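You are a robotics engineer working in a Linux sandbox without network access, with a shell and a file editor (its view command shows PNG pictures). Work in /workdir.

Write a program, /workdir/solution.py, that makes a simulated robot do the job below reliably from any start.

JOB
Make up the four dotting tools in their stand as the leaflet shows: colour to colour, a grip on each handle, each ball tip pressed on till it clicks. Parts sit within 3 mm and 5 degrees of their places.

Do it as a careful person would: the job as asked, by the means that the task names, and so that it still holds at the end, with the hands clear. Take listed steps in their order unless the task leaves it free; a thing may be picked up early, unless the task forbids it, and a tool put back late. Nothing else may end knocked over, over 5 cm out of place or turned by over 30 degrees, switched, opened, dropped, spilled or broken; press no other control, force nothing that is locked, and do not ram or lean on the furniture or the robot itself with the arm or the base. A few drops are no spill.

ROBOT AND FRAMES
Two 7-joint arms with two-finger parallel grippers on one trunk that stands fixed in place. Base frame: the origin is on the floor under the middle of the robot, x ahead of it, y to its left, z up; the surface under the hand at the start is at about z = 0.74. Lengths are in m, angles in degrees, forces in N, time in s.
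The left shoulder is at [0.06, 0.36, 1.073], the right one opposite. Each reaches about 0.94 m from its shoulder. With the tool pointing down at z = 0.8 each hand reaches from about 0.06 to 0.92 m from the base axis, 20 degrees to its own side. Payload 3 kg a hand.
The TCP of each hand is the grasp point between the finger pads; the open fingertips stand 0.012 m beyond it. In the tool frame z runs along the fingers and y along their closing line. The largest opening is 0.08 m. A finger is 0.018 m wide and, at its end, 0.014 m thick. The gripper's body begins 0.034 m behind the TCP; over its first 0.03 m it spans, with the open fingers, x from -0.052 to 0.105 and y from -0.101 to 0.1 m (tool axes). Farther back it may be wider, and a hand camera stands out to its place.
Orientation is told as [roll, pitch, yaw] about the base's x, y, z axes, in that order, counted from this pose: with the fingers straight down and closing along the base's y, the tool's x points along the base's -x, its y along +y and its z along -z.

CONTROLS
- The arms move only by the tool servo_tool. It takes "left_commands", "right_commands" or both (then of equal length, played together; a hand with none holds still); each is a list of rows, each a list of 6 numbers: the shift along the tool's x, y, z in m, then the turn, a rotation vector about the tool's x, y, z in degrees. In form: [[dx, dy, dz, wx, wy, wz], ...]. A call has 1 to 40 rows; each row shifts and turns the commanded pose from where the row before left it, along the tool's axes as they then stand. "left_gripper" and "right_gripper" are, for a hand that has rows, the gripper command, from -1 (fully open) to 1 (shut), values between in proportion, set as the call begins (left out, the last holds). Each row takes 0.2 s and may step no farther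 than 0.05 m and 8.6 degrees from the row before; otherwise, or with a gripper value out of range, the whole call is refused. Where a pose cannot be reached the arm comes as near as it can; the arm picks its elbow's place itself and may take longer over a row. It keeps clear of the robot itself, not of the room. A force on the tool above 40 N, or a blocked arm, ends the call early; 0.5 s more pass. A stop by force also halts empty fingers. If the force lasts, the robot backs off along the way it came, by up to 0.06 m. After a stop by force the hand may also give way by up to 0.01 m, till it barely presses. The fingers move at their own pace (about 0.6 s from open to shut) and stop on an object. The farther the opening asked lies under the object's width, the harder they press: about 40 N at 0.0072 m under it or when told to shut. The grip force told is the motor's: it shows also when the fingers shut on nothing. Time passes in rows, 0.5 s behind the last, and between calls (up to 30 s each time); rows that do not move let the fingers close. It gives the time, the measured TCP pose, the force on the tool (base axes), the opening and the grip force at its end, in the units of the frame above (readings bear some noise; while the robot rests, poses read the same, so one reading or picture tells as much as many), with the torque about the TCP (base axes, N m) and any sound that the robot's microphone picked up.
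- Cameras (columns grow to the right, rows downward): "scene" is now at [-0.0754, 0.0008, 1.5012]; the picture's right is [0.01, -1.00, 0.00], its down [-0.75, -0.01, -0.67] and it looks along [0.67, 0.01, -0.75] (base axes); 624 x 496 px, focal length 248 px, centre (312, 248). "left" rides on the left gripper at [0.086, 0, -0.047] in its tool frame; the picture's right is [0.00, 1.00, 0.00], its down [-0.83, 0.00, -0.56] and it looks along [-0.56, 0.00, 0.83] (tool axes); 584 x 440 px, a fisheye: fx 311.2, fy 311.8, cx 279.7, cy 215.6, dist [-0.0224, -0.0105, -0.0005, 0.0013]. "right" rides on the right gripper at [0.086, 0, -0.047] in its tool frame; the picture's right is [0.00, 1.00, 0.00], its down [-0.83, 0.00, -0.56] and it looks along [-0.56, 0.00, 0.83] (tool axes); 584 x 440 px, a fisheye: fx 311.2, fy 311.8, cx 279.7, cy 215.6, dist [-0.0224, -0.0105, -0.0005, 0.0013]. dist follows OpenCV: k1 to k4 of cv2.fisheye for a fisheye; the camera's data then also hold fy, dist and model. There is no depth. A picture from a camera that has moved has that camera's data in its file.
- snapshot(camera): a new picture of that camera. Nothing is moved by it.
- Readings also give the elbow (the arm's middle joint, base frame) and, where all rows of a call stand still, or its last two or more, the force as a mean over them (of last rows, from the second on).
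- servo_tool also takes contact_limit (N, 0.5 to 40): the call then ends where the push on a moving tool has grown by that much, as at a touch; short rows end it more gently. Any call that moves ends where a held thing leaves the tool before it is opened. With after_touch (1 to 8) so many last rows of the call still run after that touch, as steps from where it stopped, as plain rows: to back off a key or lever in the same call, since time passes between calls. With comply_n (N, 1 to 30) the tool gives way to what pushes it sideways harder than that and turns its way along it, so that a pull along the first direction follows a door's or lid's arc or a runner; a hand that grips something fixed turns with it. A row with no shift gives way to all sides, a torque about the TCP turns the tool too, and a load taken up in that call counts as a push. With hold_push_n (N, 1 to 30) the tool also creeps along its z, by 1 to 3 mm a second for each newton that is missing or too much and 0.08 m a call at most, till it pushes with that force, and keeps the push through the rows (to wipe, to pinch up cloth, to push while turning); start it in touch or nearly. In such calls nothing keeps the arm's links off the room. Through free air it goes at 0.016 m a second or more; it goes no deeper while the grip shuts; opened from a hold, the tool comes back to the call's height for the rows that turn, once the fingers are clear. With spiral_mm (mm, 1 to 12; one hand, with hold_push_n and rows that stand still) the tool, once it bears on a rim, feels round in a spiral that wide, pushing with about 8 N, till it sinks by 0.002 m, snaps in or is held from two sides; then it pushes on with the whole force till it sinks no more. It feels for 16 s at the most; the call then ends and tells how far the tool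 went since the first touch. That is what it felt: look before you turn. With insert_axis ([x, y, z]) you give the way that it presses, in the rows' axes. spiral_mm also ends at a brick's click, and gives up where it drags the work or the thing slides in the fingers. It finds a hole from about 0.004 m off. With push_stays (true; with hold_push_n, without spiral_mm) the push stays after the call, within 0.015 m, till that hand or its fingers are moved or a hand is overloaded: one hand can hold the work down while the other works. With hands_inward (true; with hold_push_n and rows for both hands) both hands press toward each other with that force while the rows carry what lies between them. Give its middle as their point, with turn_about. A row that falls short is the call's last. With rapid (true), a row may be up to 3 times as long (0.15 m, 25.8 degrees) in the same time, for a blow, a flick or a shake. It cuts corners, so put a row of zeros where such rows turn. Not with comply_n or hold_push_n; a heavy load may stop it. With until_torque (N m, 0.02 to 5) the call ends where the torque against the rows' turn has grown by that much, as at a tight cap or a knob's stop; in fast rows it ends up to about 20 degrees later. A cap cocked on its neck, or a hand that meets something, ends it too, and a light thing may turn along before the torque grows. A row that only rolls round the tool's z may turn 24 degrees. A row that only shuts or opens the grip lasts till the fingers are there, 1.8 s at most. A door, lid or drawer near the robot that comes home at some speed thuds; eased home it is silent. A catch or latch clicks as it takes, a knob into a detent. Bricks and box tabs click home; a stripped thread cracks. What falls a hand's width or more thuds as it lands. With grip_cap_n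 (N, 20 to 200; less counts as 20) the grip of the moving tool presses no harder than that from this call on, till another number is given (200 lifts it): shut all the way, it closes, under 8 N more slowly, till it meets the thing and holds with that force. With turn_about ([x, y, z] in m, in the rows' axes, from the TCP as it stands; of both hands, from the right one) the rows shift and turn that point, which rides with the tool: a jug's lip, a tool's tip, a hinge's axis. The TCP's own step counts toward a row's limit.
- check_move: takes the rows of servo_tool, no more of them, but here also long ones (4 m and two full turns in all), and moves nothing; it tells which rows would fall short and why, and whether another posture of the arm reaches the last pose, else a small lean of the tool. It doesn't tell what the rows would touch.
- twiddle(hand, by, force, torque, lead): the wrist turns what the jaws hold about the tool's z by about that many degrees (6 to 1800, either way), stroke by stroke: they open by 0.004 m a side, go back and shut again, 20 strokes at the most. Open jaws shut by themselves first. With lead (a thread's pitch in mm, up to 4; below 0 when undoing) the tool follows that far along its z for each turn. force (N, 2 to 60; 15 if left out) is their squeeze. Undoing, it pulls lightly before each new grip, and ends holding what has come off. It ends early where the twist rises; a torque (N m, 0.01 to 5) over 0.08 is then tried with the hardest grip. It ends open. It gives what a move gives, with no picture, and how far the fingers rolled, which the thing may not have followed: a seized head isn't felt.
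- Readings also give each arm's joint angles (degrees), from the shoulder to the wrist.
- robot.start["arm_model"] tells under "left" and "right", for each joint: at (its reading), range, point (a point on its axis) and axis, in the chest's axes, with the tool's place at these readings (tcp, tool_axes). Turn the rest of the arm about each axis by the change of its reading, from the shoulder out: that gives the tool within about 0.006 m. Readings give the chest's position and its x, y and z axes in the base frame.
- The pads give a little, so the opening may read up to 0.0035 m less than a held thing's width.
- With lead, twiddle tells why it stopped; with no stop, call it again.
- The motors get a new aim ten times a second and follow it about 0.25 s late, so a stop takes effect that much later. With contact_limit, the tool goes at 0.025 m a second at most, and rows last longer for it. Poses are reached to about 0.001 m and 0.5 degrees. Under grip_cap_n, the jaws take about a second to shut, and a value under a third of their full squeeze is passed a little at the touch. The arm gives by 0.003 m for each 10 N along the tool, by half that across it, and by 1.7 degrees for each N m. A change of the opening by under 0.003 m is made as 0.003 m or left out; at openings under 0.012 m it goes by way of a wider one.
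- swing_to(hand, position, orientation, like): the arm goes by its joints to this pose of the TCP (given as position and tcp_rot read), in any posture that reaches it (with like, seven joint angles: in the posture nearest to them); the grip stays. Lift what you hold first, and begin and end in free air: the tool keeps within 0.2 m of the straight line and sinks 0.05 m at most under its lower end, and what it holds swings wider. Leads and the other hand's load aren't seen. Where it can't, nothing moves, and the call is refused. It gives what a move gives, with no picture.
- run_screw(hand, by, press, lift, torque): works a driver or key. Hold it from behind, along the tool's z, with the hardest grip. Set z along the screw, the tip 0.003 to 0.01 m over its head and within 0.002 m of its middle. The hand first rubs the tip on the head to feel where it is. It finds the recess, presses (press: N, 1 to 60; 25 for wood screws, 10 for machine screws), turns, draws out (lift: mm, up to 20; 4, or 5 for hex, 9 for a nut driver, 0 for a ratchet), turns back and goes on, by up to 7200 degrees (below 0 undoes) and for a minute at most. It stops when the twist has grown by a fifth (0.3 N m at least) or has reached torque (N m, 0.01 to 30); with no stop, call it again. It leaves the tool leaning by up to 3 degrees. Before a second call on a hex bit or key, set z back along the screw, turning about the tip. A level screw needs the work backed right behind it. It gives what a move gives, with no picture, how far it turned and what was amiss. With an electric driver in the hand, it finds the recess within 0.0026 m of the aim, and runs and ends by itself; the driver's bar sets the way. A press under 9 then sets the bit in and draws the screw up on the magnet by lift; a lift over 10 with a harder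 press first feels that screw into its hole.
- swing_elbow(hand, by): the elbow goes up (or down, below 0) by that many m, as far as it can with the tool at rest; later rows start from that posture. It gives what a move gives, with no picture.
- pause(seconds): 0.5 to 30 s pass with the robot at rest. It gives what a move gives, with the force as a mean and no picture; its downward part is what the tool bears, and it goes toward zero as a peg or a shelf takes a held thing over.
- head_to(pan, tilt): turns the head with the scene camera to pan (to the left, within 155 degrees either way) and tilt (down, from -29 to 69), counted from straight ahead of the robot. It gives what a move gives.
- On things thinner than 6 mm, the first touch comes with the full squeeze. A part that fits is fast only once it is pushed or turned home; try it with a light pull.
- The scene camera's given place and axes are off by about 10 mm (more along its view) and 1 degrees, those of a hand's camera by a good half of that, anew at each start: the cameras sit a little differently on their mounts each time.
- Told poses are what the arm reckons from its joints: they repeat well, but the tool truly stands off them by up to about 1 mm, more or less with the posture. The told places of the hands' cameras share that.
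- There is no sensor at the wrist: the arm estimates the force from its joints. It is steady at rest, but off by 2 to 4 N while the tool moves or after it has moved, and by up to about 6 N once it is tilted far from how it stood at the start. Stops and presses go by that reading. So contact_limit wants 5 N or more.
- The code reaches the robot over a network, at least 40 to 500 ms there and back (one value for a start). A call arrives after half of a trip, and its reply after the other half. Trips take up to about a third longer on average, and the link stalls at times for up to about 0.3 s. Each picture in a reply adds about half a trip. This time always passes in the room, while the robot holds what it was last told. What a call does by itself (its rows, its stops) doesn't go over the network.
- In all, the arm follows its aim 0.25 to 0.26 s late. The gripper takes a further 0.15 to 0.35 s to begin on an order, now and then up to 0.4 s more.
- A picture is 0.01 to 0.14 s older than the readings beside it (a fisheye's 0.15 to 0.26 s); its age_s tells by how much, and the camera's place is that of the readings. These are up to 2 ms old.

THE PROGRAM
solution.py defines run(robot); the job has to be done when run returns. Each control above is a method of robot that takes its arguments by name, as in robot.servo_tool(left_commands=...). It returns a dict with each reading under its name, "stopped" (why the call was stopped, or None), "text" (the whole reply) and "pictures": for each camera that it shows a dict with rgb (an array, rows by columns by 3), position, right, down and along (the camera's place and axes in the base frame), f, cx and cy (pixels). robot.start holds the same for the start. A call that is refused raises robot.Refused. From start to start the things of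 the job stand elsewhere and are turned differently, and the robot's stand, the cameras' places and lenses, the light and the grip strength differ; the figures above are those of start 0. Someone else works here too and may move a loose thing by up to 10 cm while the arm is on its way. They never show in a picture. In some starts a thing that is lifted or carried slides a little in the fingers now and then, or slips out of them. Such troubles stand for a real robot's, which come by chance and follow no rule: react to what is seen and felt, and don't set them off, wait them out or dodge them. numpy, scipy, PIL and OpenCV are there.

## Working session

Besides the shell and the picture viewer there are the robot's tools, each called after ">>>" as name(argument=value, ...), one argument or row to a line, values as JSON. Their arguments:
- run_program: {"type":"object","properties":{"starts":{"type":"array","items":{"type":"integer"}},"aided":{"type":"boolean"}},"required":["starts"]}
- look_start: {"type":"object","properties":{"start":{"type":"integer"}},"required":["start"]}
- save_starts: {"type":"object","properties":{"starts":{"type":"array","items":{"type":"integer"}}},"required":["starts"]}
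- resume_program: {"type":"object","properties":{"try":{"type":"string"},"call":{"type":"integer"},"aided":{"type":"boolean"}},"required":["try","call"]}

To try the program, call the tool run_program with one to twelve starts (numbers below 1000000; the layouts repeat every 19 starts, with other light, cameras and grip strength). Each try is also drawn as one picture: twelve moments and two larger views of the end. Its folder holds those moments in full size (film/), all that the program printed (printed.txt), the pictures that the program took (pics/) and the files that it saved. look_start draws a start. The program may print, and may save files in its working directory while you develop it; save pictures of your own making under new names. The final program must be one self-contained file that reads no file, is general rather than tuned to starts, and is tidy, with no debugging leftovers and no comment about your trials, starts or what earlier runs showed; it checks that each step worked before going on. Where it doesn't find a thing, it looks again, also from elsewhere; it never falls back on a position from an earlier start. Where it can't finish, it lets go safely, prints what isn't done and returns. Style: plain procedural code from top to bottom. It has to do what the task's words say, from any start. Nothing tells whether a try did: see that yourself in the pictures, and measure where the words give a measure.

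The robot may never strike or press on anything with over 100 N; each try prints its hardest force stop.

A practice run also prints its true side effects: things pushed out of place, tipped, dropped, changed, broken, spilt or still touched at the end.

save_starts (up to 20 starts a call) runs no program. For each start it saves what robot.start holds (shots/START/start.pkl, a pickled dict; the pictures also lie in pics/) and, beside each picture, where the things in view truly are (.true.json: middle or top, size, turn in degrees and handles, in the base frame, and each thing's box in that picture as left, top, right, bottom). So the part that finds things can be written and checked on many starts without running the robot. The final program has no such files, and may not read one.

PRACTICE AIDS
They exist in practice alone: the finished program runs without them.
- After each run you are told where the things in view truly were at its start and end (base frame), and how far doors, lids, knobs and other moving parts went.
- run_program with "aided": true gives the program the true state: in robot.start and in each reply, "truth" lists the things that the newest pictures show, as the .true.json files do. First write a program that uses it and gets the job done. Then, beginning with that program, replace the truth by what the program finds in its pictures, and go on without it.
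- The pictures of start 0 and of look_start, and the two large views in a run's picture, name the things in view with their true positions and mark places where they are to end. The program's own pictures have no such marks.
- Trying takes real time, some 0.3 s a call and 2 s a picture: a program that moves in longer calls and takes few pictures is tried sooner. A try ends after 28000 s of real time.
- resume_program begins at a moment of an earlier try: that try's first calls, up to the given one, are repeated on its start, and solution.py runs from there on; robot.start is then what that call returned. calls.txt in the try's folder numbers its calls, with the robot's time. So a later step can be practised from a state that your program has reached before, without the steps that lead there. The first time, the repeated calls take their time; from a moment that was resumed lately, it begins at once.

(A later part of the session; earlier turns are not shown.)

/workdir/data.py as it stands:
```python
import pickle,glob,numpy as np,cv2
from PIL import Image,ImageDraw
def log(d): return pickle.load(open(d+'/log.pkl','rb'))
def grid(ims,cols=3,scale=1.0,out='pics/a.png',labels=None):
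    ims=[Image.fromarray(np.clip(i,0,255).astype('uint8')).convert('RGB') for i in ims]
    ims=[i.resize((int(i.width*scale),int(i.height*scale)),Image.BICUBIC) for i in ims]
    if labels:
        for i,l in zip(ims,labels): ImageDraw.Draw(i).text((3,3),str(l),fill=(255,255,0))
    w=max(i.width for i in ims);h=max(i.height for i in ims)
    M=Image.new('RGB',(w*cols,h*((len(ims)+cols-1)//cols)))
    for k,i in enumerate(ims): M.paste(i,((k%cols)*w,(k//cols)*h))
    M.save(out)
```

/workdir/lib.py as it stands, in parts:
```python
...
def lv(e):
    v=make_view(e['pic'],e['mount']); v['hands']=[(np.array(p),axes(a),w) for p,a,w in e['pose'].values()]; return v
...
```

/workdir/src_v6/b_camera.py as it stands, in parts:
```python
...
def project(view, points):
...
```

```bash
cd /workdir; cat show.py; for s in 387 388 393 396 398 199; do echo "=== $s"; awk '/===== tip/{p=1} p' runs/024_start$s/out.txt | grep -E "=====|PRINT|LETGO|FOUND_IN|CHOOSE|heard" | cut -c1-200 | sed 's/servo .*\[\(.heard[^]]*\)\]/\1/' | head -34; done
```

```text
import sys,re
d,t0,t1=sys.argv[1],float(sys.argv[2]),float(sys.argv[3])
pat=sys.argv[4] if len(sys.argv)>4 else None
for l in open(f'runs/{d}/out.txt'):
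    t=float(l.split()[0])
    if t0<=t<=t1:
        l=re.sub(r'"(left|right) joints allow[^"]*",? ?','',l.rstrip()).replace('[]','').replace(', ',',').replace('.0,',',').replace('.0]',']').replace('fit_part<','').replace('move<','')
        if pat is None or re.search(pat,l): print(l[:230])
=== 387
 609.2 ===== tip red
 617.4 CHOOSE_GRASP (0.8, 'right top 0.0 -54.0 0.0', 'tip red base[706.3, -382.4, 746.2] axis[-0.0, 0.0, 57.3] m=0.41 s=0.1')
 652.7 LETGO 0
 657.7 PRINT red tip: let go on purpose
 676.1 FOUND_IN_STAND None
 683.1 CHOOSE_GRASP (9.4, 'right pinch 0.0 25.85 0.67', 'tip red base[707.7, -155.4, 748.7] axis[51.6, 25.0, 0.6] m=0.74 s=0.3')
 739.0 CHOOSE_GRASP (1.1, 'left side 0.0 29.86 0.0', 'tip red base[624.7, -111.0, 747.0] axis[49.7, 28.5, -0.6] m=0.75 s=0.7')
 823.5   servo r [794.5, -107.2, 863.2] [0.2, 1.2, -54.1] j[21.0, 57.0, -4.0, 60.0, 5.0, 63.0, 71.0] F[2.4, -1.5, 8.0] w13.0 move<shift<press_home<press_home ["right joints allow a turn about the tool
 827.6 FOUND_IN_STAND tip red base[794.3, -108.2, 842.0] axis[-0.2, -0.1, 57.3] m=0.51 s=0.5
 827.6 ===== tip yellow
 835.2 CHOOSE_GRASP (0.2, 'right top 0.0 36.0 0.0', 'tip yellow base[710.3, -332.6, 746.9] axis[-0.0, 0.0, 57.3] m=0.43 s=0.2')
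 868.8 LETGO 0.004
 874.1 PRINT yellow tip: let go on purpose
 893.5 FOUND_IN_STAND None
 900.5 CHOOSE_GRASP (12.2, 'right pinch 0.0 62.16 0.17', 'tip yellow base[632.6, -160.7, 746.2] axis[-57.0, 5.3, 2.1] m=0.74 s=1.1')
 928.0 PRINT yellow tip: the fingers missed the tip
 948.0 FOUND_IN_STAND None
 955.2 CHOOSE_GRASP (12.4, 'left side 0.0 -74.98 0.0', 'tip yellow base[601.2, -168.6, 746.2] axis[14.8, -55.3, 0.5] m=0.67 s=0.6')
1036.0   servo r [758.6, -61.0, 861.9] [0.1, 0.7, 66.0] j[15.0, 54.0, 12.0, 68.0, -12.0, 60.0, -37.0] F[1.4, -3.3, 9.2] w13.0 move<shift<press_home<press_home ["right joints allow a turn about the too
1040.0 FOUND_IN_STAND tip yellow base[758.2, -60.9, 842.3] axis[0.0, 0.1, 57.3] m=0.59 s=0.3
1040.0 ===== tip green
1047.8 CHOOSE_GRASP (0.1, 'right top 0.0 6.0 0.0', 'tip green base[714.7, -283.4, 744.9] axis[-0.0, -0.0, 57.3] m=0.37 s=0.4')
1078.8 LETGO 0.008
1084.0 PRINT green tip: let go on purpose
1104.0 FOUND_IN_STAND None
1186.2 PRINT green tip: no tip was found that a hand can take
1203.1 FOUND_IN_STAND None
1285.6 PRINT green tip: no tip was found that a hand can take
1302.4 FOUND_IN_STAND None
1385.3 PRINT green tip: no tip was found that a hand can take
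1402.3 FOUND_IN_STAND None
1484.7 PRINT green tip: no tip was found that a hand can take
1501.5 FOUND_IN_STAND None
=== 388
 541.5 ===== tip blue
 563.8 CHOOSE_GRASP (0.1, 'right top 0.0 -24.0 0.0', 'tip blue base[570.1, -353.7, 746.4] axis[-0.0, 0.0, 57.3] m=0.35 s=0.5')
 595.7 LETGO -0.004
 600.0 PRINT blue tip: let go on purpose
 616.7 FOUND_IN_STAND None
 621.5 CHOOSE_GRASP (3.7, 'left side 0.0 -136.29 0.0', 'tip blue base[732.0, 123.8, 747.4] axis[-41.4, -39.6, 1.4] m=0.59 s=1.2')
 692.2   servo r [681.3, 56.1, 861.0] [0.1, 2.4, 6.0] j[31.0, 52.0, 4.0, 71.0, -2.0, 60.0, 29.0] F[0.8, 0.3, 11.0] w13.3 move<shift<press_home<press_home ["right joints allow a turn about the tool's z
 695.9 FOUND_IN_STAND tip blue base[681.8, 57.6, 843.7] axis[-0.0, 0.3, 57.3] m=0.54 s=0.7
 695.9 ===== tip green
 708.3 CHOOSE_GRASP (0.2, 'right top 0.0 48.0 0.0', 'tip green base[541.0, -208.3, 746.5] axis[0.0, 0.0, 57.3] m=0.36 s=0.3')
 737.0 LETGO 0.008
 738.7   servo r [641.8, 11.1, 877.7] [0.0, -0.2, 30.1] j[26.0, 38.0, 8.0, 94.0, -6.0, 49.0, 6.0] F[0.3, 0.5, 0.1] w30.0 move<set_jaws<_drop<press_home ["right joints allow a turn about the tool's z o
 741.7 PRINT green tip: let go on purpose
 758.3 FOUND_IN_STAND None
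 763.1 CHOOSE_GRASP (15.2, 'right pinch -35.0 149.91 1.0', 'tip green base[641.1, -37.4, 783.6] axis[7.6, 56.8, -0.6] m=0.66 s=0.6')
 786.6 CHOOSE_GRASP (15.6, 'right pinch 40.0 -49.31 0.33', 'tip green base[643.2, -20.2, 786.5] axis[-4.3, -57.1, 1.6] m=0.52 s=0.7')
 841.9 CHOOSE_GRASP (16.3, 'right pinch 40.0 -51.33 0.0', 'tip green base[638.1, -36.2, 787.3] axis[6.3, 56.6, -5.9] m=0.57 s=0.7')
 856.9 CHOOSE_GRASP (15.6, 'right pinch 40.0 -51.37 0.33', 'tip green base[642.3, -18.9, 789.3] axis[-6.4, -56.9, -2.1] m=0.51 s=1.0')
 902.8 CHOOSE_GRASP (inf, 'left side 0.0 -266.05 0.0', 'tip green base[668.1, -55.1, 751.4] axis[-3.9, 57.2, -0.2] m=0.43 s=0.6')
 902.8 CHOOSE_GRASP (inf, 'left side 0.0 -424.31 0.0', 'tip green base[679.4, 9.7, 755.0] axis[24.8, -51.6, 0.1] m=0.33 s=0.3')
 902.8 PRINT green tip: no tip was found that a hand can take
 925.6 FOUND_IN_STAND None
 934.9 CHOOSE_GRASP (16.1, 'right pinch -35.0 149.7 1.0', 'tip green base[638.8, -36.1, 785.2] axis[7.8, 56.8, -0.8] m=0.58 s=0.4')
 961.8 PRINT green tip: the fingers missed the tip
 982.4 FOUND_IN_STAND None
1006.7 CHOOSE_GRASP (15.1, 'right pinch 40.0 -47.59 0.0', 'tip green base[635.1, -33.2, 788.4] axis[24.3, 51.9, 2.0] m=0.60 s=0.8')
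1032.5 PRINT green tip: the fingers missed the tip
1050.5 FOUND_IN_STAND None
1133.8 PRINT green tip: no tip was found that a hand can take
1148.2 FOUND_IN_STAND None
1234.1 PRINT green tip: no tip was found that a hand can take
1248.5 FOUND_IN_STAND None
1330.8 PRINT green tip: no tip was found that a hand can take
1338.6 ===== tip yellow
=== 393
 666.4 ===== tip blue
 674.1 CHOOSE_GRASP (2.2, 'right top 20.0 -48.0 0.0', 'tip blue base[669.3, -387.5, 744.0] axis[-0.0, -0.0, 57.3] m=0.39 s=0.9')
 712.1 LETGO -0.004
 717.4 PRINT blue tip: let go on purpose
 738.8 FOUND_IN_STAND None
 766.9 CHOOSE_GRASP (19.9, 'left pinch 20.0 -157.26 0.67', 'tip blue base[851.4, 114.2, 747.6] axis[-21.7, -53.0, -0.5] m=0.60 s=1.2')
 847.3 CHOOSE_GRASP (8.6, 'left side 0.0 -119.85 0.0', 'tip blue base[664.5, -51.7, 747.1] axis[-28.5, -49.7, 0.1] m=0.66 s=0.6')
 944.6 CHOOSE_GRASP (0.0, 'left top 0.0 -36.0 0.0', 'tip blue base[659.3, -82.4, 744.3] axis[0.0, -0.0, 57.3] m=0.42 s=1.4')
 994.9   servo l [758.1, 61.9, 856.2] [-0.1, 0.0, -23.9] j[11.0, 55.0, 18.0, 69.0, -17.0, 59.0, 7.0] F[-0.3, 0.8, 8.3] w13.2 move<shift<press_home<press_home ["left joints allow a turn about the tool'
 999.0 FOUND_IN_STAND tip blue base[757.9, 60.9, 841.8] axis[-0.1, -0.0, 57.3] m=0.56 s=0.4
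 999.0 ===== tip green
1010.0 CHOOSE_GRASP (2.1, 'right top 10.0 12.0 0.0', 'tip green base[702.0, -239.6, 744.8] axis[0.0, 0.0, 57.3] m=0.46 s=0.4')
1045.8 LETGO 0.008
1051.2 PRINT green tip: let go on purpose
1071.8 FOUND_IN_STAND None
1103.2 CHOOSE_GRASP (21.8, 'left pinch -18.0 -34.24 0.17', 'tip green base[864.0, 102.6, 747.4] axis[-56.3, -10.7, 1.7] m=0.47 s=1.0')
1137.2 PRINT green tip: the fingers missed the tip
1158.4 FOUND_IN_STAND None
1203.2 CHOOSE_GRASP (24.8, 'left pinch -18.0 -32.08 0.17', 'tip green base[862.4, 103.1, 746.9] axis[-55.8, -12.8, 1.8] m=0.52 s=0.4')
1269.9 CHOOSE_GRASP (9.3, 'right pinch 0.0 19.33 0.33', 'tip green base[670.6, -76.3, 746.7] axis[-54.1, -19.0, 0.7] m=0.70 s=0.7')
1330.2 CHOOSE_GRASP (2.7, 'right side 0.0 -16.43 0.0', 'tip green base[640.5, -74.3, 747.0] axis[54.9, -16.2, -1.5] m=0.68 s=1.2')
1341.3 PRINT green tip: the tip is no longer where it was seen
1363.4 FOUND_IN_STAND None
1374.8 CHOOSE_GRASP (2.7, 'right side 0.0 -7.8 0.0', 'tip green base[577.4, -96.3, 747.4] axis[56.8, -7.8, -1.4] m=0.72 s=0.6')
1450.1   servo l [773.2, 1.6, 863.5] [-0.4, 1.3, 47.9] j[44.0, 73.0, -44.0, 43.0, 44.0, 76.0, 62.0] F[1.0, -0.9, 7.4] w13.0 move<shift<press_home<press_home ["left joints allow a turn about the tool's
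1454.0 FOUND_IN_STAND tip green base[772.7, 2.4, 841.8] axis[-0.1, 0.1, 57.3] m=0.52 s=0.2
1454.0 ===== tip yellow
1468.8 CHOOSE_GRASP (1.5, 'right top 10.0 18.0 0.0', 'tip yellow base[691.1, -289.6, 745.8] axis[-0.0, 0.1, 57.3] m=0.47 s=0.2')
1503.7 LETGO 0.004
1505.4   servo r [789.5, -53.5, 873.3] [0.1, 9.8, 150.1] j[7.0, 60.0, 29.0, 62.0, -38.0, 61.0, -110.0] F[-2.4, -0.1, 1.4] w30.1 move<set_jaws<_drop<press_home ["right joints allow a turn about the too
1508.8 PRINT yellow tip: let go on purpose
1529.1 FOUND_IN_STAND None
=== 396
 571.8 ===== tip red
 578.8 CHOOSE_GRASP (3.2, 'right top 20.0 108.0 0.0', 'tip red base[777.4, -379.3, 746.1] axis[-0.0, -0.0, 57.3] m=0.49 s=0.4')
 617.5 LETGO 0
 622.0 PRINT red tip: let go on purpose
 641.6 FOUND_IN_STAND None
 745.2 PRINT red tip: no tip was found that a hand can take
 773.2 FOUND_IN_STAND None
 877.0 PRINT red tip: no tip was found that a hand can take
 905.3 FOUND_IN_STAND None
1006.5 PRINT red tip: no tip was found that a hand can take
1033.9 FOUND_IN_STAND None
1132.9 PRINT red tip: no tip was found that a hand can take
1161.4 FOUND_IN_STAND None
1272.8 PRINT red tip: no tip was found that a hand can take
1299.1 FOUND_IN_STAND None
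1402.7 PRINT red tip: no tip was found that a hand can take
1419.0 ===== tip yellow
1423.4 CHOOSE_GRASP (1.3, 'right top 0.0 30.0 0.0', 'tip yellow base[787.7, -330.5, 745.5] axis[0.0, 0.0, 57.3] m=0.44 s=0.6')
1456.3 LETGO 0.004
1461.1 PRINT yellow tip: let go on purpose
1478.7 FOUND_IN_STAND None
=== 398
 627.5 ===== tip blue
 637.4 CHOOSE_GRASP (3.1, 'right top 30.0 -72.0 0.0', 'tip blue base[764.3, -310.4, 746.6] axis[-0.0, -0.0, 57.3] m=0.36 s=0.3')
 675.6 LETGO -0.004
 680.8 PRINT blue tip: let go on purpose
 702.1 FOUND_IN_STAND None
 709.1 CHOOSE_GRASP (14.8, 'right pinch -35.0 67.29 1.0', 'tip blue base[749.3, -14.5, 787.0] axis[56.9, -0.2, -6.9] m=0.66 s=0.6')
 739.1 PRINT blue tip: the fingers missed the tip
 761.1 FOUND_IN_STAND None
 768.0 CHOOSE_GRASP (16.6, 'right pinch -35.0 58.94 1.0', 'tip blue base[770.3, -3.9, 787.5] axis[48.8, -29.4, -6.4] m=0.58 s=0.9')
 781.3 CHOOSE_GRASP (16.6, 'right pinch 40.0 -100.57 0.0', 'tip blue base[784.5, -10.9, 785.5] axis[-48.0, 31.3, 1.7] m=0.63 s=0.7')
 795.4 PRINT blue tip: the tip is no longer where it was seen
 818.0 FOUND_IN_STAND None
 829.4 CHOOSE_GRASP (16.9, 'right pinch -35.0 59.29 1.0', 'tip blue base[771.4, -3.8, 785.1] axis[49.2, -29.2, -3.3] m=0.60 s=0.7')
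 850.1 CHOOSE_GRASP (19.2, 'right pinch -35.0 80.49 1.0', 'tip blue base[784.3, -11.1, 785.7] axis[-48.6, 30.4, 1.3] m=0.60 s=0.5')
 895.9 CHOOSE_GRASP (17.3, 'right pinch -35.0 55.37 1.0', 'tip blue base[771.8, -3.2, 785.4] axis[47.1, -32.6, -1.6] m=0.67 s=0.4')
 909.8 CHOOSE_GRASP (17.5, 'right pinch -35.0 77.37 1.0', 'tip blue base[784.5, -11.1, 785.7] axis[-46.9, 33.0, -0.2] m=0.63 s=0.8')
 975.6 CHOOSE_GRASP (inf, 'left side 0.0 -450.59 0.0', 'tip blue base[836.6, -46.8, 749.0] axis[-0.6, -57.3, -0.3] m=0.27 s=0.7')
 975.6 PRINT blue tip: no tip was found that a hand can take
 992.6 FOUND_IN_STAND None
1004.0 CHOOSE_GRASP (17.2, 'right pinch -35.0 57.12 1.0', 'tip blue base[771.2, -3.1, 786.9] axis[47.9, -30.9, -6.0] m=0.67 s=0.7')
1024.4 CHOOSE_GRASP (18.0, 'right pinch -35.0 78.16 1.0', 'tip blue base[784.5, -11.1, 785.4] axis[-47.3, 32.3, 0.3] m=0.59 s=0.7')
1071.4 CHOOSE_GRASP (17.6, 'right pinch -35.0 54.88 1.0', 'tip blue base[772.1, -3.0, 785.0] axis[46.9, -33.0, -1.3] m=0.64 s=0.5')
1085.5 CHOOSE_GRASP (18.5, 'right pinch -35.0 79.15 1.0', 'tip blue base[784.6, -11.3, 786.0] axis[-47.9, 31.5, -1.5] m=0.58 s=0.7')
1150.8 CHOOSE_GRASP (inf, 'left side 0.0 -476.66 0.0', 'tip blue base[842.1, -47.3, 749.3] axis[-25.7, -51.2, 1.6] m=0.29 s=1.1')
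1150.8 PRINT blue tip: no tip was found that a hand can take
1167.7 FOUND_IN_STAND None
1179.3 CHOOSE_GRASP (17.2, 'right pinch -35.0 57.69 1.0', 'tip blue base[771.5, -3.4, 786.6] axis[48.1, -30.4, -6.2] m=0.61 s=0.6')
1243.4 CHOOSE_GRASP (8.1, 'right side 0.0 12.89 0.0', 'tip blue base[632.6, -85.3, 748.3] axis[55.8, 12.8, -1.2] m=0.55 s=0.6')
1338.7 CHOOSE_GRASP (3.5, 'right top 40.0 198.0 0.0', 'tip blue base[655.3, -83.3, 744.6] axis[-0.0, -0.0, 57.3] m=0.34 s=1.4')
1355.6 PRINT blue tip: the tip is no longer where it was seen
1381.4 FOUND_IN_STAND None
1439.6 CHOOSE_GRASP (inf, 'left top 0.0 -252.0 0.0', 'tip blue base[655.1, -77.7, 743.2] axis[-0.0, 0.0, 57.3] m=0.40 s=1.8')
1452.6 CHOOSE_GRASP (3.6, 'right top 40.0 -120.0 0.0', 'tip blue base[652.3, -77.6, 744.5] axis[-0.0, 0.1, 57.3] m=0.43 s=1.4')
1472.3 PRINT blue tip: the tip is no longer where it was seen
=== 199
 582.1 ===== tip red
 622.2 CHOOSE_GRASP (3.0, 'right top 30.0 18.0 0.0', 'tip red base[659.6, -300.8, 746.2] axis[-0.0, 0.0, 57.3] m=0.34 s=0.1')
 659.6 LETGO 0
 661.3   servo r [813.9, 37.5, 874.7] [0.0, 29.7, -162.1] j[13.0, 62.0, 23.0, 64.0, -42.0, 32.0, -147.0] F[2.6, -0.9, 2.1] w30.2 move<set_jaws<_drop<press_home ["right joints allow a turn about the to
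 664.6 PRINT red tip: let go on purpose
 685.0 FOUND_IN_STAND None
 791.9 CHOOSE_GRASP (21.0, 'right side 0.0 -1.02 0.0', 'tip red base[428.9, -219.4, 742.7] axis[57.3, -1.0, -1.4] m=0.25 s=2.1')
 803.7 PRINT red tip: the tip is no longer where it was seen
 823.0 FOUND_IN_STAND None
 923.4 CHOOSE_GRASP (577.8, 'right side 0.0 178.02 0.0', 'tip red base[446.1, -286.1, 746.8] axis[-57.1, 2.0, 3.8] m=0.35 s=0.6')
 939.9 PRINT red tip: the tip is no longer where it was seen
 962.9 FOUND_IN_STAND None
1060.2 CHOOSE_GRASP (456.5, 'right side 0.0 184.23 0.0', 'tip red base[445.7, -240.6, 745.4] axis[-57.1, -4.2, 1.8] m=0.28 s=0.4')
1077.2 PRINT red tip: the tip is no longer where it was seen
1100.1 FOUND_IN_STAND None
1199.4 CHOOSE_GRASP (341.8, 'right side 0.0 179.15 0.0', 'tip red base[445.7, -217.2, 745.0] axis[-57.3, 0.8, 2.0] m=0.34 s=0.8')
1216.2 PRINT red tip: the tip is no longer where it was seen
1239.0 FOUND_IN_STAND None
1320.0 CHOOSE_GRASP (inf, 'left side 0.0 -435.03 0.0', 'tip red base[862.1, 89.4, 749.2] axis[14.8, -55.3, 2.1] m=0.51 s=1.1')
1347.2 CHOOSE_GRASP (275.2, 'right side 0.0 181.51 0.0', 'tip red base[445.8, -193.1, 745.4] axis[-57.2, -1.5, 3.3] m=0.35 s=1.3')
1363.4 PRINT red tip: the tip is no longer where it was seen
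1385.8 FOUND_IN_STAND None
1493.1 CHOOSE_GRASP (583.9, 'right side 0.0 178.51 0.0', 'tip red base[445.8, -285.5, 748.5] axis[-57.2, 1.5, 3.3] m=0.35 s=0.6')
1509.2 PRINT red tip: the tip is no longer where it was seen
1524.6 ===== tip yellow
```

```bash
cd /workdir; ls -d runs/0* | sed 's/_start.*//' | uniq -c | tr '\n' ';'; echo; grep -h -o "\[[^]]*\(left the\|slipped\|leaves\|lost\)[^]]*\]" runs/*/out.txt | sort | uniq -c | sort -rn | head; grep -H -i "stopped\|slipped\|slid" runs/*/printed.txt | cut -c1-200 | head -60
```

```text
      1 runs/002;      1 runs/003;      1 runs/004;      1 runs/005;      1 runs/006;      1 runs/007;      4 runs/008;     12 runs/009;      2 runs/010;     12 runs/011;      4 runs/012;     12 runs/013;      6 runs/014;      2 runs/015;      3 runs/016;      1 runs/017;      6 runs/018;      1 runs/019;     12 runs/020;     12 runs/021;      6 runs/022;     12 runs/023;      6 runs/024;
runs/003_start0/printed.txt:{'stopped': None, 't': 1.7, 'left_position': [0.6198, -0.0005, 0.9694], 'left_tcp_rot': [0.2, -34.8, -0.1], 'left_contact_force': [2.1, -0.7, -1.1], 'left_wrist_torque': [0
runs/003_start0/printed.txt:dict_keys(['stopped', 'text', 'taken', 'truth', 'pictures'])
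runs/004_start0/printed.txt:go right [0.604 0.046 0.78 ] err [ 0.7  0.2 10.5] [ 0.09 -0.05  0.  ] stopped in row 1 (right hand): the force on the tool changed by as much as was asked; the commanded po
runs/004_start0/printed.txt:stopped in row 1 (right hand): the force on the tool changed by as much as was asked; the commanded pose now lies on the row's line, as far along as the tool got
runs/004_start0/printed.txt:go right [0.5437 0.0064 0.7781] err [ -1.8  -1.5 -18.5] [ 1.02  0.23 15.2 ] stopped in row 6 (right hand): the force on the tool passed its limit at 40 N (the readings are 
runs/004_start0/printed.txt:stopped in row 6 (right hand): the force on the tool passed its limit at 40 N (the readings are from after the stop); the commanded pose is now the measured one
runs/005_start0/printed.txt:go left [0.6301 0.3711 0.759 ] err [-1.  -0.7  2.1] [ 0.16  0.42 -0.1 ] stopped in row 2 (left hand): the force on the tool passed its limit at 40 N (the readings are from 
runs/005_start0/printed.txt:go right [0.5264 0.0918 0.818 ] err [ 0.2  0.5 11.3] [ 0.44 -0.05 -0.1 ] stopped in row 10 (right hand): the force on the tool changed by as much as was asked; the commande
runs/005_start0/printed.txt:    27.4 right [0.5266, 0.0923, 0.8293] [0.4, -0.2, 19.9] F [-0.6, -0.5, 0.2] w 0.0083 39.8 ['stops so far: 1, the hardest at 40 N', "stopped in row 10 (right hand): the fo
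runs/005_start0/printed.txt:go right [0.5264 0.0918 0.823 ] err [0.5 0.9 8.7] [0.02 0.22 0.3 ] stopped in row 13 (right hand): the force on the tool changed by as much as was asked; the commanded pose
runs/005_start0/printed.txt:    43.3 right [0.5269, 0.0927, 0.8317] [0.1, 0.2, 20.3] F [-1.5, -1.2, 0.4] w 0.0166 40.3 ['stops so far: 1, the hardest at 40 N', "stopped in row 13 (right hand): the for
runs/005_start0/printed.txt:go right [0.5264 0.0918 0.848 ] err [ 0.8  0.9 14.8] [-0.03 -0.22 -0.3 ] stopped in row 7 (right hand): the force on the tool changed by as much as was asked; the commanded
runs/005_start0/printed.txt:    61.0 right [0.5272, 0.0927, 0.8628] [-0.1, -0.2, 19.7] F [-2.1, -1.1, 3.0] w 0.0127 39.6 ['stops so far: 1, the hardest at 40 N', "stopped in row 7 (right hand): the fo
runs/005_start0/printed.txt:go left [0.6352 0.0407 0.769 ] err [ 6.5 10.7  3.6] [-0.26  0.14 -0.  ] stopped in row 4 (left hand): the force on the tool passed its limit at 40 N (the readings are from 
runs/005_start0/printed.txt:    85.4 left [0.6417, 0.0514, 0.7726] [-0.3, 0.0, -28.0] F [0.9, -1.6, 0.2] w 0.0 0.1 ['stops so far: 2, the hardest at 40 N', 'stopped in row 4 (left hand): the force on 
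runs/006_start0/printed.txt:go right [ 0.5619 -0.2185  0.766 ] err [0.2 0.5 0.3] [ 0.07 -0.12  0.1 ] stopped in row 4 (right hand): the force on the tool changed by as much as was asked; the commanded
runs/006_start0/printed.txt:go right [ 0.534 -0.315  0.766] err [ 0.2 -0.6  0.1] [ 0.17 -0.15 -0.13] stopped in row 4 (right hand): the force on the tool changed by as much as was asked; the commanded
runs/006_start0/printed.txt:go right [ 0.6029 -0.3335  0.761 ] err [ 0.3 -0.2  0.2] [-0.12 -0.07  0.3 ] stopped in row 5 (right hand): the force on the tool changed by as much as was asked; the comman
runs/006_start0/printed.txt:go right [ 0.627 -0.237  0.761] err [0.1 0.  0.4] [-0.32 -0.12  0.  ] stopped in row 4 (right hand): the force on the tool changed by as much as was asked; the commanded po
runs/006_start0/printed.txt:go left [0.6451 0.2221 0.761 ] err [-0.3 -0.4  0.3] [0.19 0.12 0.07] stopped in row 4 (left hand): the force on the tool changed by as much as was asked; the commanded pose
runs/006_start0/printed.txt:go left [0.611  0.0592 0.775 ] err [1.8 2.  1.6] [ 0.18  0.13 -0.2 ] stopped in row 5 (left hand): the force on the tool passed its limit at 40 N (the readings are from aft
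runs/006_start0/printed.txt:    131.7 left [0.6128, 0.0612, 0.7766] [0.2, -0.1, 61.8] F [1.1, -0.1, -1.0] w 0.0601 0.0 ['stops so far: 1, the hardest at 40 N', 'stopped in row 5 (left hand): the force
runs/007_start17/printed.txt:  mv 61.3 right [0.8066 0.0813 0.859 ] [  0.   30.1 200.1] e [ 0.2 -0.2 30.7] j [  13   71   34   54  -55   37 -144] F [-1.7, 0.4, 2.8] w 0.0085 ['stopped in row 3 (right 
runs/007_start17/printed.txt:  mv 68.0 right [0.8051 0.0847 0.8307] [2.000e-01 2.960e+01 2.001e+02] e [ -1.5   3.4 -28.3] j [  15   74   32   51  -54   36 -145] F [-0.4, 0.3, 1.7] w 0.0085 ['the right
runs/007_start17/printed.txt:  mv 110.9 right [0.7632 0.0394 0.8571] [  0.2  20.1 175.9] e [ 0.3 -0.2 30.4] j [  15   59   24   68  -45   46 -121] F [0.2, 1.5, -0.5] w 0.0085 ['stopped in row 4 (right
runs/007_start17/printed.txt:  mv 119.7 right [0.76   0.0434 0.8287] [  0.7  19.5 176.2] e [ -3.2   4.  -28.4] j [  16   62   23   66  -45   45 -121] F [-0.6, 2.9, 3.2] w 0.0085 ['the right tool went 
runs/007_start17/printed.txt:  mv 159.7 right [ 0.7196 -0.0016  0.8557] [ 0.1  0.1 26. ] e [ 0.   0.4 28.3] j [27 51  2 73 -2 56  4] F [-1.8, 2.6, 1.1] w 0.0085 ['stopped in row 5 (right hand): the fo
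runs/007_start17/printed.txt:  mv 164.0 right [ 7.196e-01 -5.000e-04  8.301e-01] [ 0.3  0.1 26. ] e [  0.    1.1 -25.6] j [27 54  3 72 -2 54  4] F [-1.1, 0.8, -0.1] w 0.0085 ['the right tool went sinc
runs/007_start17/printed.txt:  mv 201.4 right [ 0.677  -0.0427  0.8302] [ 0.2  0.  26.2] e [0.5 0.8 2.9] j [26 43  2 92 -2 45  2] F [-0.7, 0.8, 1.0] w 0.0083 ['stopped in row 9 (right hand): the force
runs/007_start17/printed.txt:  mv 289.2 right [ 7.189e-01 -1.000e-04  8.326e-01] [ 0.  -0.2 26.1] e [ 0.  -0.1  2.4] j [24 53  6 73 -6 54  5] F [0.2, 1.4, 3.4] w 0.0169 ['stopped in row 12 (right hand
runs/007_start17/printed.txt:  mv 345.1 right [0.8043 0.0849 0.8622] [ -0.2  30.4 199.9] e [0.3 0.4 8.1] j [  15   69   29   55  -50   35 -145] F [-0.2, 2.1, 0.8] w 0.0131 ['stopped in row 4 (right ha
runs/007_start17/printed.txt:  mv 380.6 right [0.7626 0.0423 0.8626] [ -0.2  10.2 194. ] e [ 0.6  0.3 10.2] j [  12   63   32   59  -37   56 -149] F [-0.2, 0.9, 3.4] w 0.0134 ['stopped in row 4 (right
runs/007_start17/printed.txt:  mv 413.4 right [ 0.7187 -0.      0.8625] [ 0.   0.1 25.8] e [-0.2  0.   8.8] j [22 51  9 72 -8 57  7] F [-2.2, -0.9, 0.0] w 0.0131 ['stopped in row 4 (right hand): the f
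runs/007_start17/printed.txt:  mv 441.6 right [ 0.675  -0.0425  0.8619] [-0.1 -0.2 26.1] e [0.3 0.1 7.8] j [20 40  9 93 -8 48  6] F [-1.4, 2.1, 1.2] w 0.0133 ['stopped in row 4 (right hand): the force
runs/008_start13/printed.txt:  mv 57.2 right [0.7595 0.0609 0.8557] [1.000e-01 2.010e+01 1.877e+02] e [-0.2 -0.  28.8] j [  12   61   31   67  -49   45 -132] F [-1.3, -0.1, -0.1] w 0.0085 ['stopped in
runs/008_start13/printed.txt:  mv 61.3 right [0.7592 0.0613 0.8304] [  0.2  19.7 188.3] e [ -0.3   0.4 -25.3] j [  13   64   30   65  -49   44 -132] F [0.3, 0.0, -0.4] w 0.0085 ['the right tool went s
runs/008_start13/printed.txt:  mv 101.8 right [0.7754 0.0033 0.8559] [1.000e-01 1.010e+01 1.581e+02] e [-0.1 -0.  28.6] j [  15   63   24   57  -34   60 -116] F [-1.9, -1.2, -0.9] w 0.0083 ['stopped i
runs/008_start13/printed.txt:  mv 106.3 right [0.7748 0.0032 0.8302] [  0.5   9.8 158.2] e [ -0.6  -0.1 -25.7] j [  16   65   24   56  -34   59 -116] F [0.0, -0.3, -0.3] w 0.0083 ['the right tool went
runs/008_start13/printed.txt:  mv 146.3 right [ 0.7901 -0.0553  0.8552] [  0.   10.  151.9] e [-0.4 -0.4 28.2] j [  12   59   20   63  -30   57 -114] F [-0.6, -0.4, -1.5] w 0.0085 ['stopped in row 4 (
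runs/008_start13/printed.txt:  mv 151.0 right [ 0.7894 -0.0555  0.8295] [1.000e-01 9.900e+00 1.519e+02] e [ -0.7  -0.2 -25.7] j [  12   61   20   62  -31   55 -114] F [-0.7, 1.1, -0.2] w 0.0085 ['the 
runs/008_start13/printed.txt:  mv 191.6 right [ 0.8063 -0.1125  0.8559] [-1.000e-01  1.000e+01  1.519e+02] e [-0.2  0.  29.3] j [   8   57   19   66  -28   54 -119] F [0.2, -0.1, -1.2] w 0.0085 ['stop
runs/008_start13/printed.txt:  mv 196.3 right [ 0.8055 -0.1129  0.8293] [  0.8   9.5 152.1] e [ -0.8  -0.4 -26.6] j [   8   60   18   65  -28   54 -119] F [-0.2, -0.3, -0.9] w 0.0085 ['the right tool 
runs/008_start13/printed.txt:  mv 336.3 right [0.7586 0.061  0.8614] [  0.   19.9 182.2] e [ 1.  -0.1  7.4] j [  16   59   25   66  -43   45 -128] F [-0.9, 0.7, 0.3] w 0.0131 ['stopped in row 4 (right
runs/008_start13/printed.txt:  mv 367.9 right [0.7753 0.003  0.8622] [-1.000e-01  1.030e+01  1.461e+02] e [ 1.2 -0.1  7.8] j [  18   63   21   54  -31   63 -105] F [-1.5, -0.2, -1.7] w 0.0128 ['stoppe
runs/008_start13/printed.txt:  mv 397.3 right [ 0.7893 -0.0547  0.8622] [-1.000e-01  1.020e+01  1.462e+02] e [0.2 0.2 8.2] j [  12   59   21   62  -31   58 -108] F [-0.5, -0.5, -1.0] w 0.013 ['stopped
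runs/008_start13/printed.txt:  mv 428.0 right [ 0.8042 -0.1119  0.8618] [  0.    9.9 152. ] e [0.8 0.4 8.2] j [   6   57   22   67  -31   55 -118] F [-0.4, 0.5, -1.2] w 0.0131 ['stopped in row 4 (righ
runs/008_start16/printed.txt:  mv 59.6 right [ 0.84   -0.0525  0.8543] [ -0.2  29.9 181.9] e [-0.1 -0.7 27.1] j [   3   63   30   66  -59   36 -127] F [-0.7, -0.6, 0.5] w 0.0088 ['stopped in row 5 (ri
runs/008_start16/printed.txt:  mv 63.7 right [ 0.8394 -0.0528  0.8293] [ -0.5  30.3 181.7] e [ -0.6  -0.3 -25. ] j [   4   66   28   65  -60   33 -126] F [-0.6, -1.4, 1.6] w 0.0088 ['the right tool we
runs/008_start16/printed.txt:  mv 103.0 right [ 0.7791 -0.0457  0.8551] [-0.2 -0.2 25.9] e [ 0.5 -0.  28.7] j [20 60  6 56 -6 64  0] F [-0.4, -1.7, -1.6] w 0.0088 ['stopped in row 4 (right hand): the 
runs/008_start16/printed.txt:  mv 106.5 right [ 0.78   -0.0466  0.8296] [-0.6  0.1 25.8] e [  0.9  -0.9 -25.5] j [21 63  6 54 -6 62  0] F [-0.4, -2.6, 0.7] w 0.0088 ['the right tool went since the fir
runs/008_start16/printed.txt:  mv 142.5 right [ 0.7198 -0.0411  0.854 ] [ 0.   0.1 26.2] e [ 1.  -0.2 27.8] j [22 48  5 79 -5 53  2] F [-1.1, -2.0, -0.1] w 0.0088 ['stopped in row 5 (right hand): the 
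runs/008_start16/printed.txt:  mv 196.7 right [ 0.6598 -0.0344  0.8569] [-0.1  0.1 26.1] e [ 0.9 -0.3 29.6] j [24 38  5 96 -4 46  5] F [2.6, -1.5, -0.8] w 0.0088 ['stopped in row 4 (right hand): the f
runs/008_start16/printed.txt:  mv 201.8 right [ 0.6611 -0.0357  0.8304] [-0.8  0.1 25.9] e [  1.3  -1.3 -26.5] j [25 41  4 95 -5 44  6] F [0.1, -0.9, 2.2] w 0.0088 ['the right tool went since the firs
runs/008_start16/printed.txt:  mv 334.0 right [ 0.8387 -0.052   0.8613] [  0.4  19.9 188. ] e [ 0.7 -0.   7.8] j [   8   64   25   59  -37   44 -149] F [-1.4, 0.0, 0.1] w 0.0133 ['stopped in row 4 (ri
runs/008_start16/printed.txt:  mv 364.7 right [ 0.7792 -0.0472  0.8621] [-0.2  0.  25.7] e [ 0.2 -0.2  8.1] j [20 60  6 56 -6 64  0] F [-1.3, 0.8, -1.6] w 0.0133 ['stopped in row 4 (right hand): the f
runs/008_start16/printed.txt:  mv 393.1 right [ 0.7196 -0.0418  0.8628] [ 0.   0.  26.3] e [0.1 0.3 8.3] j [21 47  7 80 -6 54  3] F [-0.2, -1.2, 0.0] w 0.0133 ['stopped in row 4 (right hand): the forc
runs/008_start16/printed.txt:  mv 421.8 right [ 0.6592 -0.0367  0.8606] [ 0.2 -0.2 26. ] e [0.2 0.2 8.3] j [21 38  8 96 -7 46  6] F [-1.5, -1.6, -0.5] w 0.0133 ['stopped in row 4 (right hand): the for
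runs/008_start2/printed.txt:  mv 64.3 right [ 0.682  -0.021   0.8559] [ 0.1  0.1 25.9] e [ 0.7 -0.4 28.3] j [ 18  44  13  88 -12  50   9] F [-1.2, 0.3, 2.9] w 0.0084 ['stopped in row 4 (right hand): t
runs/008_start2/printed.txt:  mv 69.3 right [ 0.6825 -0.0213  0.8299] [-0.4  0.1 26. ] e [  0.5  -0.3 -26. ] j [ 18  46  12  87 -12  48  10] F [0.8, 0.8, 2.8] w 0.0084 ['the right tool went since the 
runs/008_start2/printed.txt:  mv 111.8 right [ 0.6276 -0.0471  0.8553] [ 0.1  0.1 25.9] e [ 0.7 -1.1 27.6] j [ 18  34  12 105  -9  43   9] F [-0.1, 0.8, 1.0] w 0.0084 ['stopped in row 4 (right hand): 
```

```bash
cd /workdir; for d in runs/009* runs/01* runs/02*; do grep -h -E "slipped out|has slid|hand was stopped" $d/printed.txt | head -3 | cut -c1-130 | sed "s|^|${d#runs/} |"; done | head -40
```

```text
011_start12 121 yellow handle: the right hand was stopped: stopped in row 16 (right hand): the arm was blocked (forearm on something outside);
011_start3 229 green handle: the right hand was stopped: stopped in row 2 (right hand): the arm was blocked (forearm on something outside); t
011_start3 243 green handle: the right hand was stopped: stopped in row 2 (right hand): the arm was blocked; the commanded pose is now the me
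012_start3 1025 blue tip: the left hand was stopped: stopped in row 3 (left hand): the held thing left the tool; the commanded pose is now th
013_start104 458 blue grip: the right hand was stopped: stopped in row 3 (right hand): the held thing left the tool; the commanded pose is now 
013_start105 549 red tip: the right hand was stopped: stopped in row 14 (right hand): the held thing left the tool; the commanded pose is now t
013_start98 306 red handle: the right hand was stopped: stopped in row 28 (right hand): the arm was blocked; the commanded pose is now the mea
013_start98 334 red handle: the right hand was stopped: stopped in row 7 (right hand): the arm was blocked; the commanded pose is now the meas
013_start98 375 red handle: the handle has slid in the fingers
013_start99 145 green handle: the right hand was stopped: stopped in row 9 (right hand): the held thing left the tool; the commanded pose is n
018_start3 2686 red tip: the right hand was stopped: stopped in row 5 (right hand): the held thing left the tool; the commanded pose is now t
018_start5 1360 green handle: the left hand was stopped: stopped in row 1 (left hand): the force on the tool passed its limit at 40 N (the re
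018_start5 2309 blue tip: the right hand was stopped: stopped in row 5 (right hand): the held thing left the tool; the commanded pose is now 
018_start6 1708 green tip: the right hand was stopped: stopped in row 3 (right hand): the held thing left the tool; the commanded pose is now
018_start6 1746 green tip: the right hand was stopped: stopped in row 7 (right hand): the held thing left the tool; the commanded pose is now
020_start0 593 red grip: the left hand was stopped: stopped in row 4 (left hand): the force on the tool passed its limit at 40 N (the reading
020_start0 820 red grip: the left hand was stopped: stopped in row 3 (left hand): the force on the tool passed its limit at 40 N (the reading
020_start13 459 blue grip: the right hand was stopped: stopped in row 3 (right hand): the held thing left the tool; the commanded pose is now 
020_start4 1250 green tip: the left hand was stopped: stopped in row 4 (left hand): the held thing left the tool; the commanded pose is now t
021_start201 391 green grip: the right hand was stopped: stopped in row 3 (right hand): the held thing left the tool; the commanded pose is now
021_start203 672 blue tip: the right hand was stopped: stopped in row 4 (right hand): the held thing left the tool; the commanded pose is now t
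022_start203 69 blue handle: the left hand was stopped: stopped in row 17 (left hand): the held thing left the tool; the commanded pose is now 
```

```bash
cd /workdir; sed -n 40,200p lib.py; cat t29.py; python3 show.py 024_start387 1084 1190 'PIC|SPOT' | head -40; python3 show.py 024_start396 622 700 'PIC|SPOT' | head -20
```

```text
    L=[t for t in e['truth'] if t['name']==name]
    return min(L,key=lambda t:np.linalg.norm(np.array(t['centre'])-p)) if L else None
np.set_printoptions(precision=2,suppress=True,linewidth=200)
def lv(e):
    v=make_view(e['pic'],e['mount']); v['hands']=[(np.array(p),axes(a),w) for p,a,w in e['pose'].values()]; return v
def held(e):
    p,a,_=e['pose'][e['hold']['hand']]; h=e['hold']; return dict(h,base=np.array(p)+axes(a)@h['base'],axis=axes(a)@h['axis'])
from lib import *
import sys
L=log('runs/'+sys.argv[1])
ims=[];lab=[]
for t in sys.argv[2:]:
    i=max(i for i,e in enumerate(L) if e['t']<=float(t)+0.05)
    ims.append(L[i]['pic']['rgb'][120:400,120:440]);lab.append('%d %s'%(i,t))
grid(ims,4,1.25,labels=lab)
1100.0 PIC 178 right view_stand_from<views_of_hole<retake_tip<fit_on
1104.0 PIC 179 right view_stand_from<views_of_hole<retake_tip<fit_on
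1108.8 PIC 180 right lookouts<lookouts<sightings_of<pick_up
1111.2 PIC 181 right lookouts<lookouts<sightings_of<pick_up
1111.2 SPOT tip green 
1111.2 SPOT tip green 
1115.1 PIC 182 right lookouts<lookouts<sightings_of<pick_up
1117.7 PIC 183 right lookouts<lookouts<sightings_of<pick_up
1117.7 SPOT tip green 
1119.9 PIC 184 right lookouts<lookouts<sightings_of<pick_up
1122.3 PIC 185 right lookouts<lookouts<sightings_of<pick_up
1122.3 SPOT tip green 
1122.3 SPOT tip green 
1131.6 PIC 186 left lookouts<lookouts<sightings_of<pick_up
1134.2 PIC 187 left lookouts<lookouts<sightings_of<pick_up
1134.2 SPOT tip green 
1134.2 SPOT tip green 
1142.5 PIC 188 right lookouts<lookouts<sightings_of<pick_up
1145.1 PIC 189 right lookouts<lookouts<sightings_of<pick_up
1145.1 SPOT tip green 
1151.7 PIC 190 left lookouts<lookouts<sightings_of<pick_up
1154.3 PIC 191 left lookouts<lookouts<sightings_of<pick_up
1154.3 SPOT tip green 
1160.6 PIC 192 right lookouts<lookouts<sightings_of<pick_up
1163.2 PIC 193 right lookouts<lookouts<sightings_of<pick_up
1163.2 SPOT tip green 
1169.8 PIC 194 right lookouts<lookouts<sightings_of<pick_up
1172.4 PIC 195 right lookouts<lookouts<sightings_of<pick_up
1172.4 SPOT tip green 
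1177.9 PIC 196 left lookouts<lookouts<sightings_of<pick_up
1180.5 PIC 197 left lookouts<lookouts<sightings_of<pick_up
1180.5 SPOT tip green 
1183.5 PIC 198 left lookouts<lookouts<sightings_of<pick_up
1186.2 PIC 199 left lookouts<lookouts<sightings_of<pick_up
1186.2 SPOT tip green 
 638.2 PIC 114 right view_stand_from<views_of_hole<retake_tip<fit_on
 641.6 PIC 115 right view_stand_from<views_of_hole<retake_tip<fit_on
 645.7 PIC 116 right lookouts<lookouts<sightings_of<pick_up
 647.8 PIC 117 right lookouts<lookouts<sightings_of<pick_up
 647.8 SPOT tip red 
 647.8 SPOT tip red 
 654.9 PIC 118 right lookouts<lookouts<sightings_of<pick_up
 657.1 PIC 119 right lookouts<lookouts<sightings_of<pick_up
 657.1 SPOT tip red 
 661.1 PIC 120 right lookouts<lookouts<sightings_of<pick_up
 663.2 PIC 121 right lookouts<lookouts<sightings_of<pick_up
 663.2 SPOT tip red 
 663.2 SPOT tip red 
 665.7 PIC 122 right lookouts<lookouts<sightings_of<pick_up
 667.7 PIC 123 right lookouts<lookouts<sightings_of<pick_up
 667.7 SPOT tip red 
 667.7 SPOT tip red 
 676.0 PIC 124 left lookouts<lookouts<sightings_of<pick_up
 678.2 PIC 125 left lookouts<lookouts<sightings_of<pick_up
 678.2 SPOT tip red 
```

```bash
cd /workdir; cat > t45.py <<'EOF'
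from lib import *
import sys
# crops round a true place: RUN x y z idx...
ims=[];lab=[]
for spec in sys.argv[1:]:
    run,xyz,idx=spec.split(':'); L=log('runs/'+run); P=np.array(eval(xyz))
    for i in eval(idx):
        e=L[i];v=lv(e);c=project(v,P).astype(int)
        im=np.pad(e['pic']['rgb'],((60,60),(60,60),(0,0)))[max(0,c[1]):c[1]+120,max(0,c[0]):c[0]+120]
        if im.shape[:2]!=(120,120): im=np.zeros((120,120,3),'uint8')
        ims.append(im);lab.append('%s %d'%(run[-3:],i))
grid(ims,6,2,labels=lab)
EOF
python3 t45.py "024_start387:[.732,-.045,.785]:[178,179,180,181,184,185]" "024_start396:[.802,-.043,.796]:[114,115,116,117,120,121]"
```

```text
(no output)
```

View /workdir/pics/a.png

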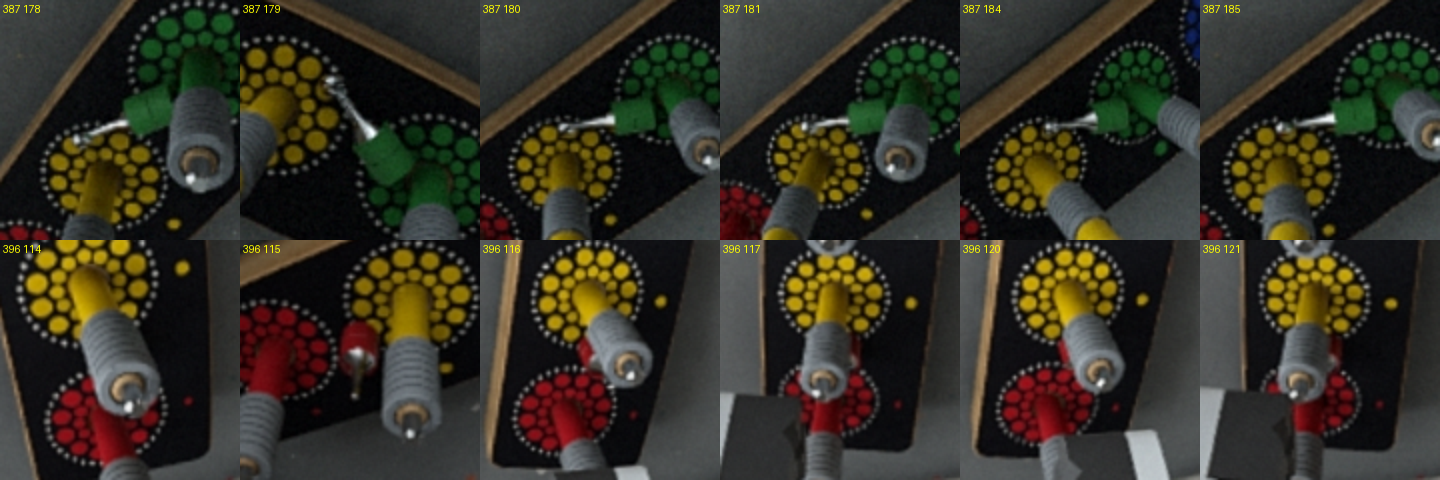

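```bash
cd /workdir; python3 show.py 024_start398 1290 1475 'PIC|SPOT|CHOOSE|PRINT|CLOSE|FIT |CHECK' | cut -c1-190 | grep -v "SPOT [a-z]* [a-z]* $" | head -60
```

```text
1291.5 PIC 210 left hand_over<bring<fit_on<fit_on
1291.5 CHECK_HOLD tip blue base[-0.6,-0.1,18.5] axis[3.2,-0,-57.2] m=0.58 s=0.2 slid 0.0
1300.7 PIC 211 left lookouts<lookouts<free_spot<set_down
1303.2 PIC 212 left lookouts<lookouts<free_spot<set_down
1303.2 PIC 213 left set_down<bring<fit_on<fit_on
1303.2 CHECK_HOLD tip blue base[-0.6,0.7,18.6] axis[3.2,-0,-57.2] m=0.59 s=0.8 slid 0.1
1327.8 PIC 214 right lookouts<lookouts<sightings_of<pick_up
1330.4 PIC 215 right lookouts<lookouts<sightings_of<pick_up
1336.1 PIC 216 right lookouts<lookouts<sightings_of<pick_up
1338.7 PIC 217 right lookouts<lookouts<sightings_of<pick_up
1338.7 SPOT tip blue [([655,-83,768],(0.34),True_)]
1338.7 SPOT tip green [([691,-180,767],(0.42),True_)]
1338.7 CHOOSE_GRASP (3.5,'right top 40.0 198.0 0.0','tip blue base[655.3,-83.3,744.6] axis[-0,-0,57.3] m=0.34 s=1.4')
1350.3 PIC 218 right close_in<g<pick_up<bring
1355.6 PIC 219 right close_in<g<pick_up<bring
1355.6 PRINT blue tip: the tip is no longer where it was seen
1377.7 PIC 220 right view_stand_from<views_of_hole<retake_tip<fit_on
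1381.4 PIC 221 right view_stand_from<views_of_hole<retake_tip<fit_on
1381.4 FIT fit_in_stand<found_in_stand<g n2 tip blue base[835.5,-17.1,842.7] axis[-0,0.1,57.3] m=0.13 s=0.5 d[0,0.3,0.6]
1386.0 PIC 222 right lookouts<lookouts<sightings_of<pick_up
1388.6 PIC 223 right lookouts<lookouts<sightings_of<pick_up
1394.9 PIC 224 right lookouts<lookouts<sightings_of<pick_up
1397.4 PIC 225 right lookouts<lookouts<sightings_of<pick_up
1397.4 SPOT tip blue [([655,-83,767],(0.35),True_)]
1405.5 PIC 226 left lookouts<lookouts<sightings_of<pick_up
1407.9 PIC 227 left lookouts<lookouts<sightings_of<pick_up
1407.9 SPOT tip blue [([831,-69,750],(0.3),False_)]
1419.5 PIC 228 right lookouts<lookouts<sightings_of<pick_up
1421.9 PIC 229 right lookouts<lookouts<sightings_of<pick_up
1427.1 PIC 230 right lookouts<lookouts<sightings_of<pick_up
1429.7 PIC 231 right lookouts<lookouts<sightings_of<pick_up
1437.0 PIC 232 left lookouts<lookouts<sightings_of<pick_up
1439.6 PIC 233 left lookouts<lookouts<sightings_of<pick_up
1439.6 SPOT tip blue [([655,-78,766],(0.4),True_)]
1439.6 SPOT grip grey [([655,-61,759],(0.32),True_)]
1439.6 SPOT tip green [([690,-178,767],(0.48),True_)]
1439.6 CHOOSE_GRASP (inf,'left top 0.0 -252.0 0.0','tip blue base[655.1,-77.7,743.2] axis[-0,0,57.3] m=0.40 s=1.8')
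1450.1 PIC 234 left lookouts<lookouts<sightings_of<pick_up
1452.6 PIC 235 left lookouts<lookouts<sightings_of<pick_up
1452.6 SPOT tip blue [([652,-78,767],(0.43),True_)]
1452.6 SPOT tip green [([690,-178,768],(0.47),True_)]
1452.6 CHOOSE_GRASP (3.6,'right top 40.0 -120.0 0.0','tip blue base[652.3,-77.6,744.5] axis[-0,0.1,57.3] m=0.43 s=1.4')
1467.0 PIC 236 right close_in<g<pick_up<bring
1472.3 PIC 237 right close_in<g<pick_up<bring
1472.3 PRINT blue tip: the tip is no longer where it was seen
```

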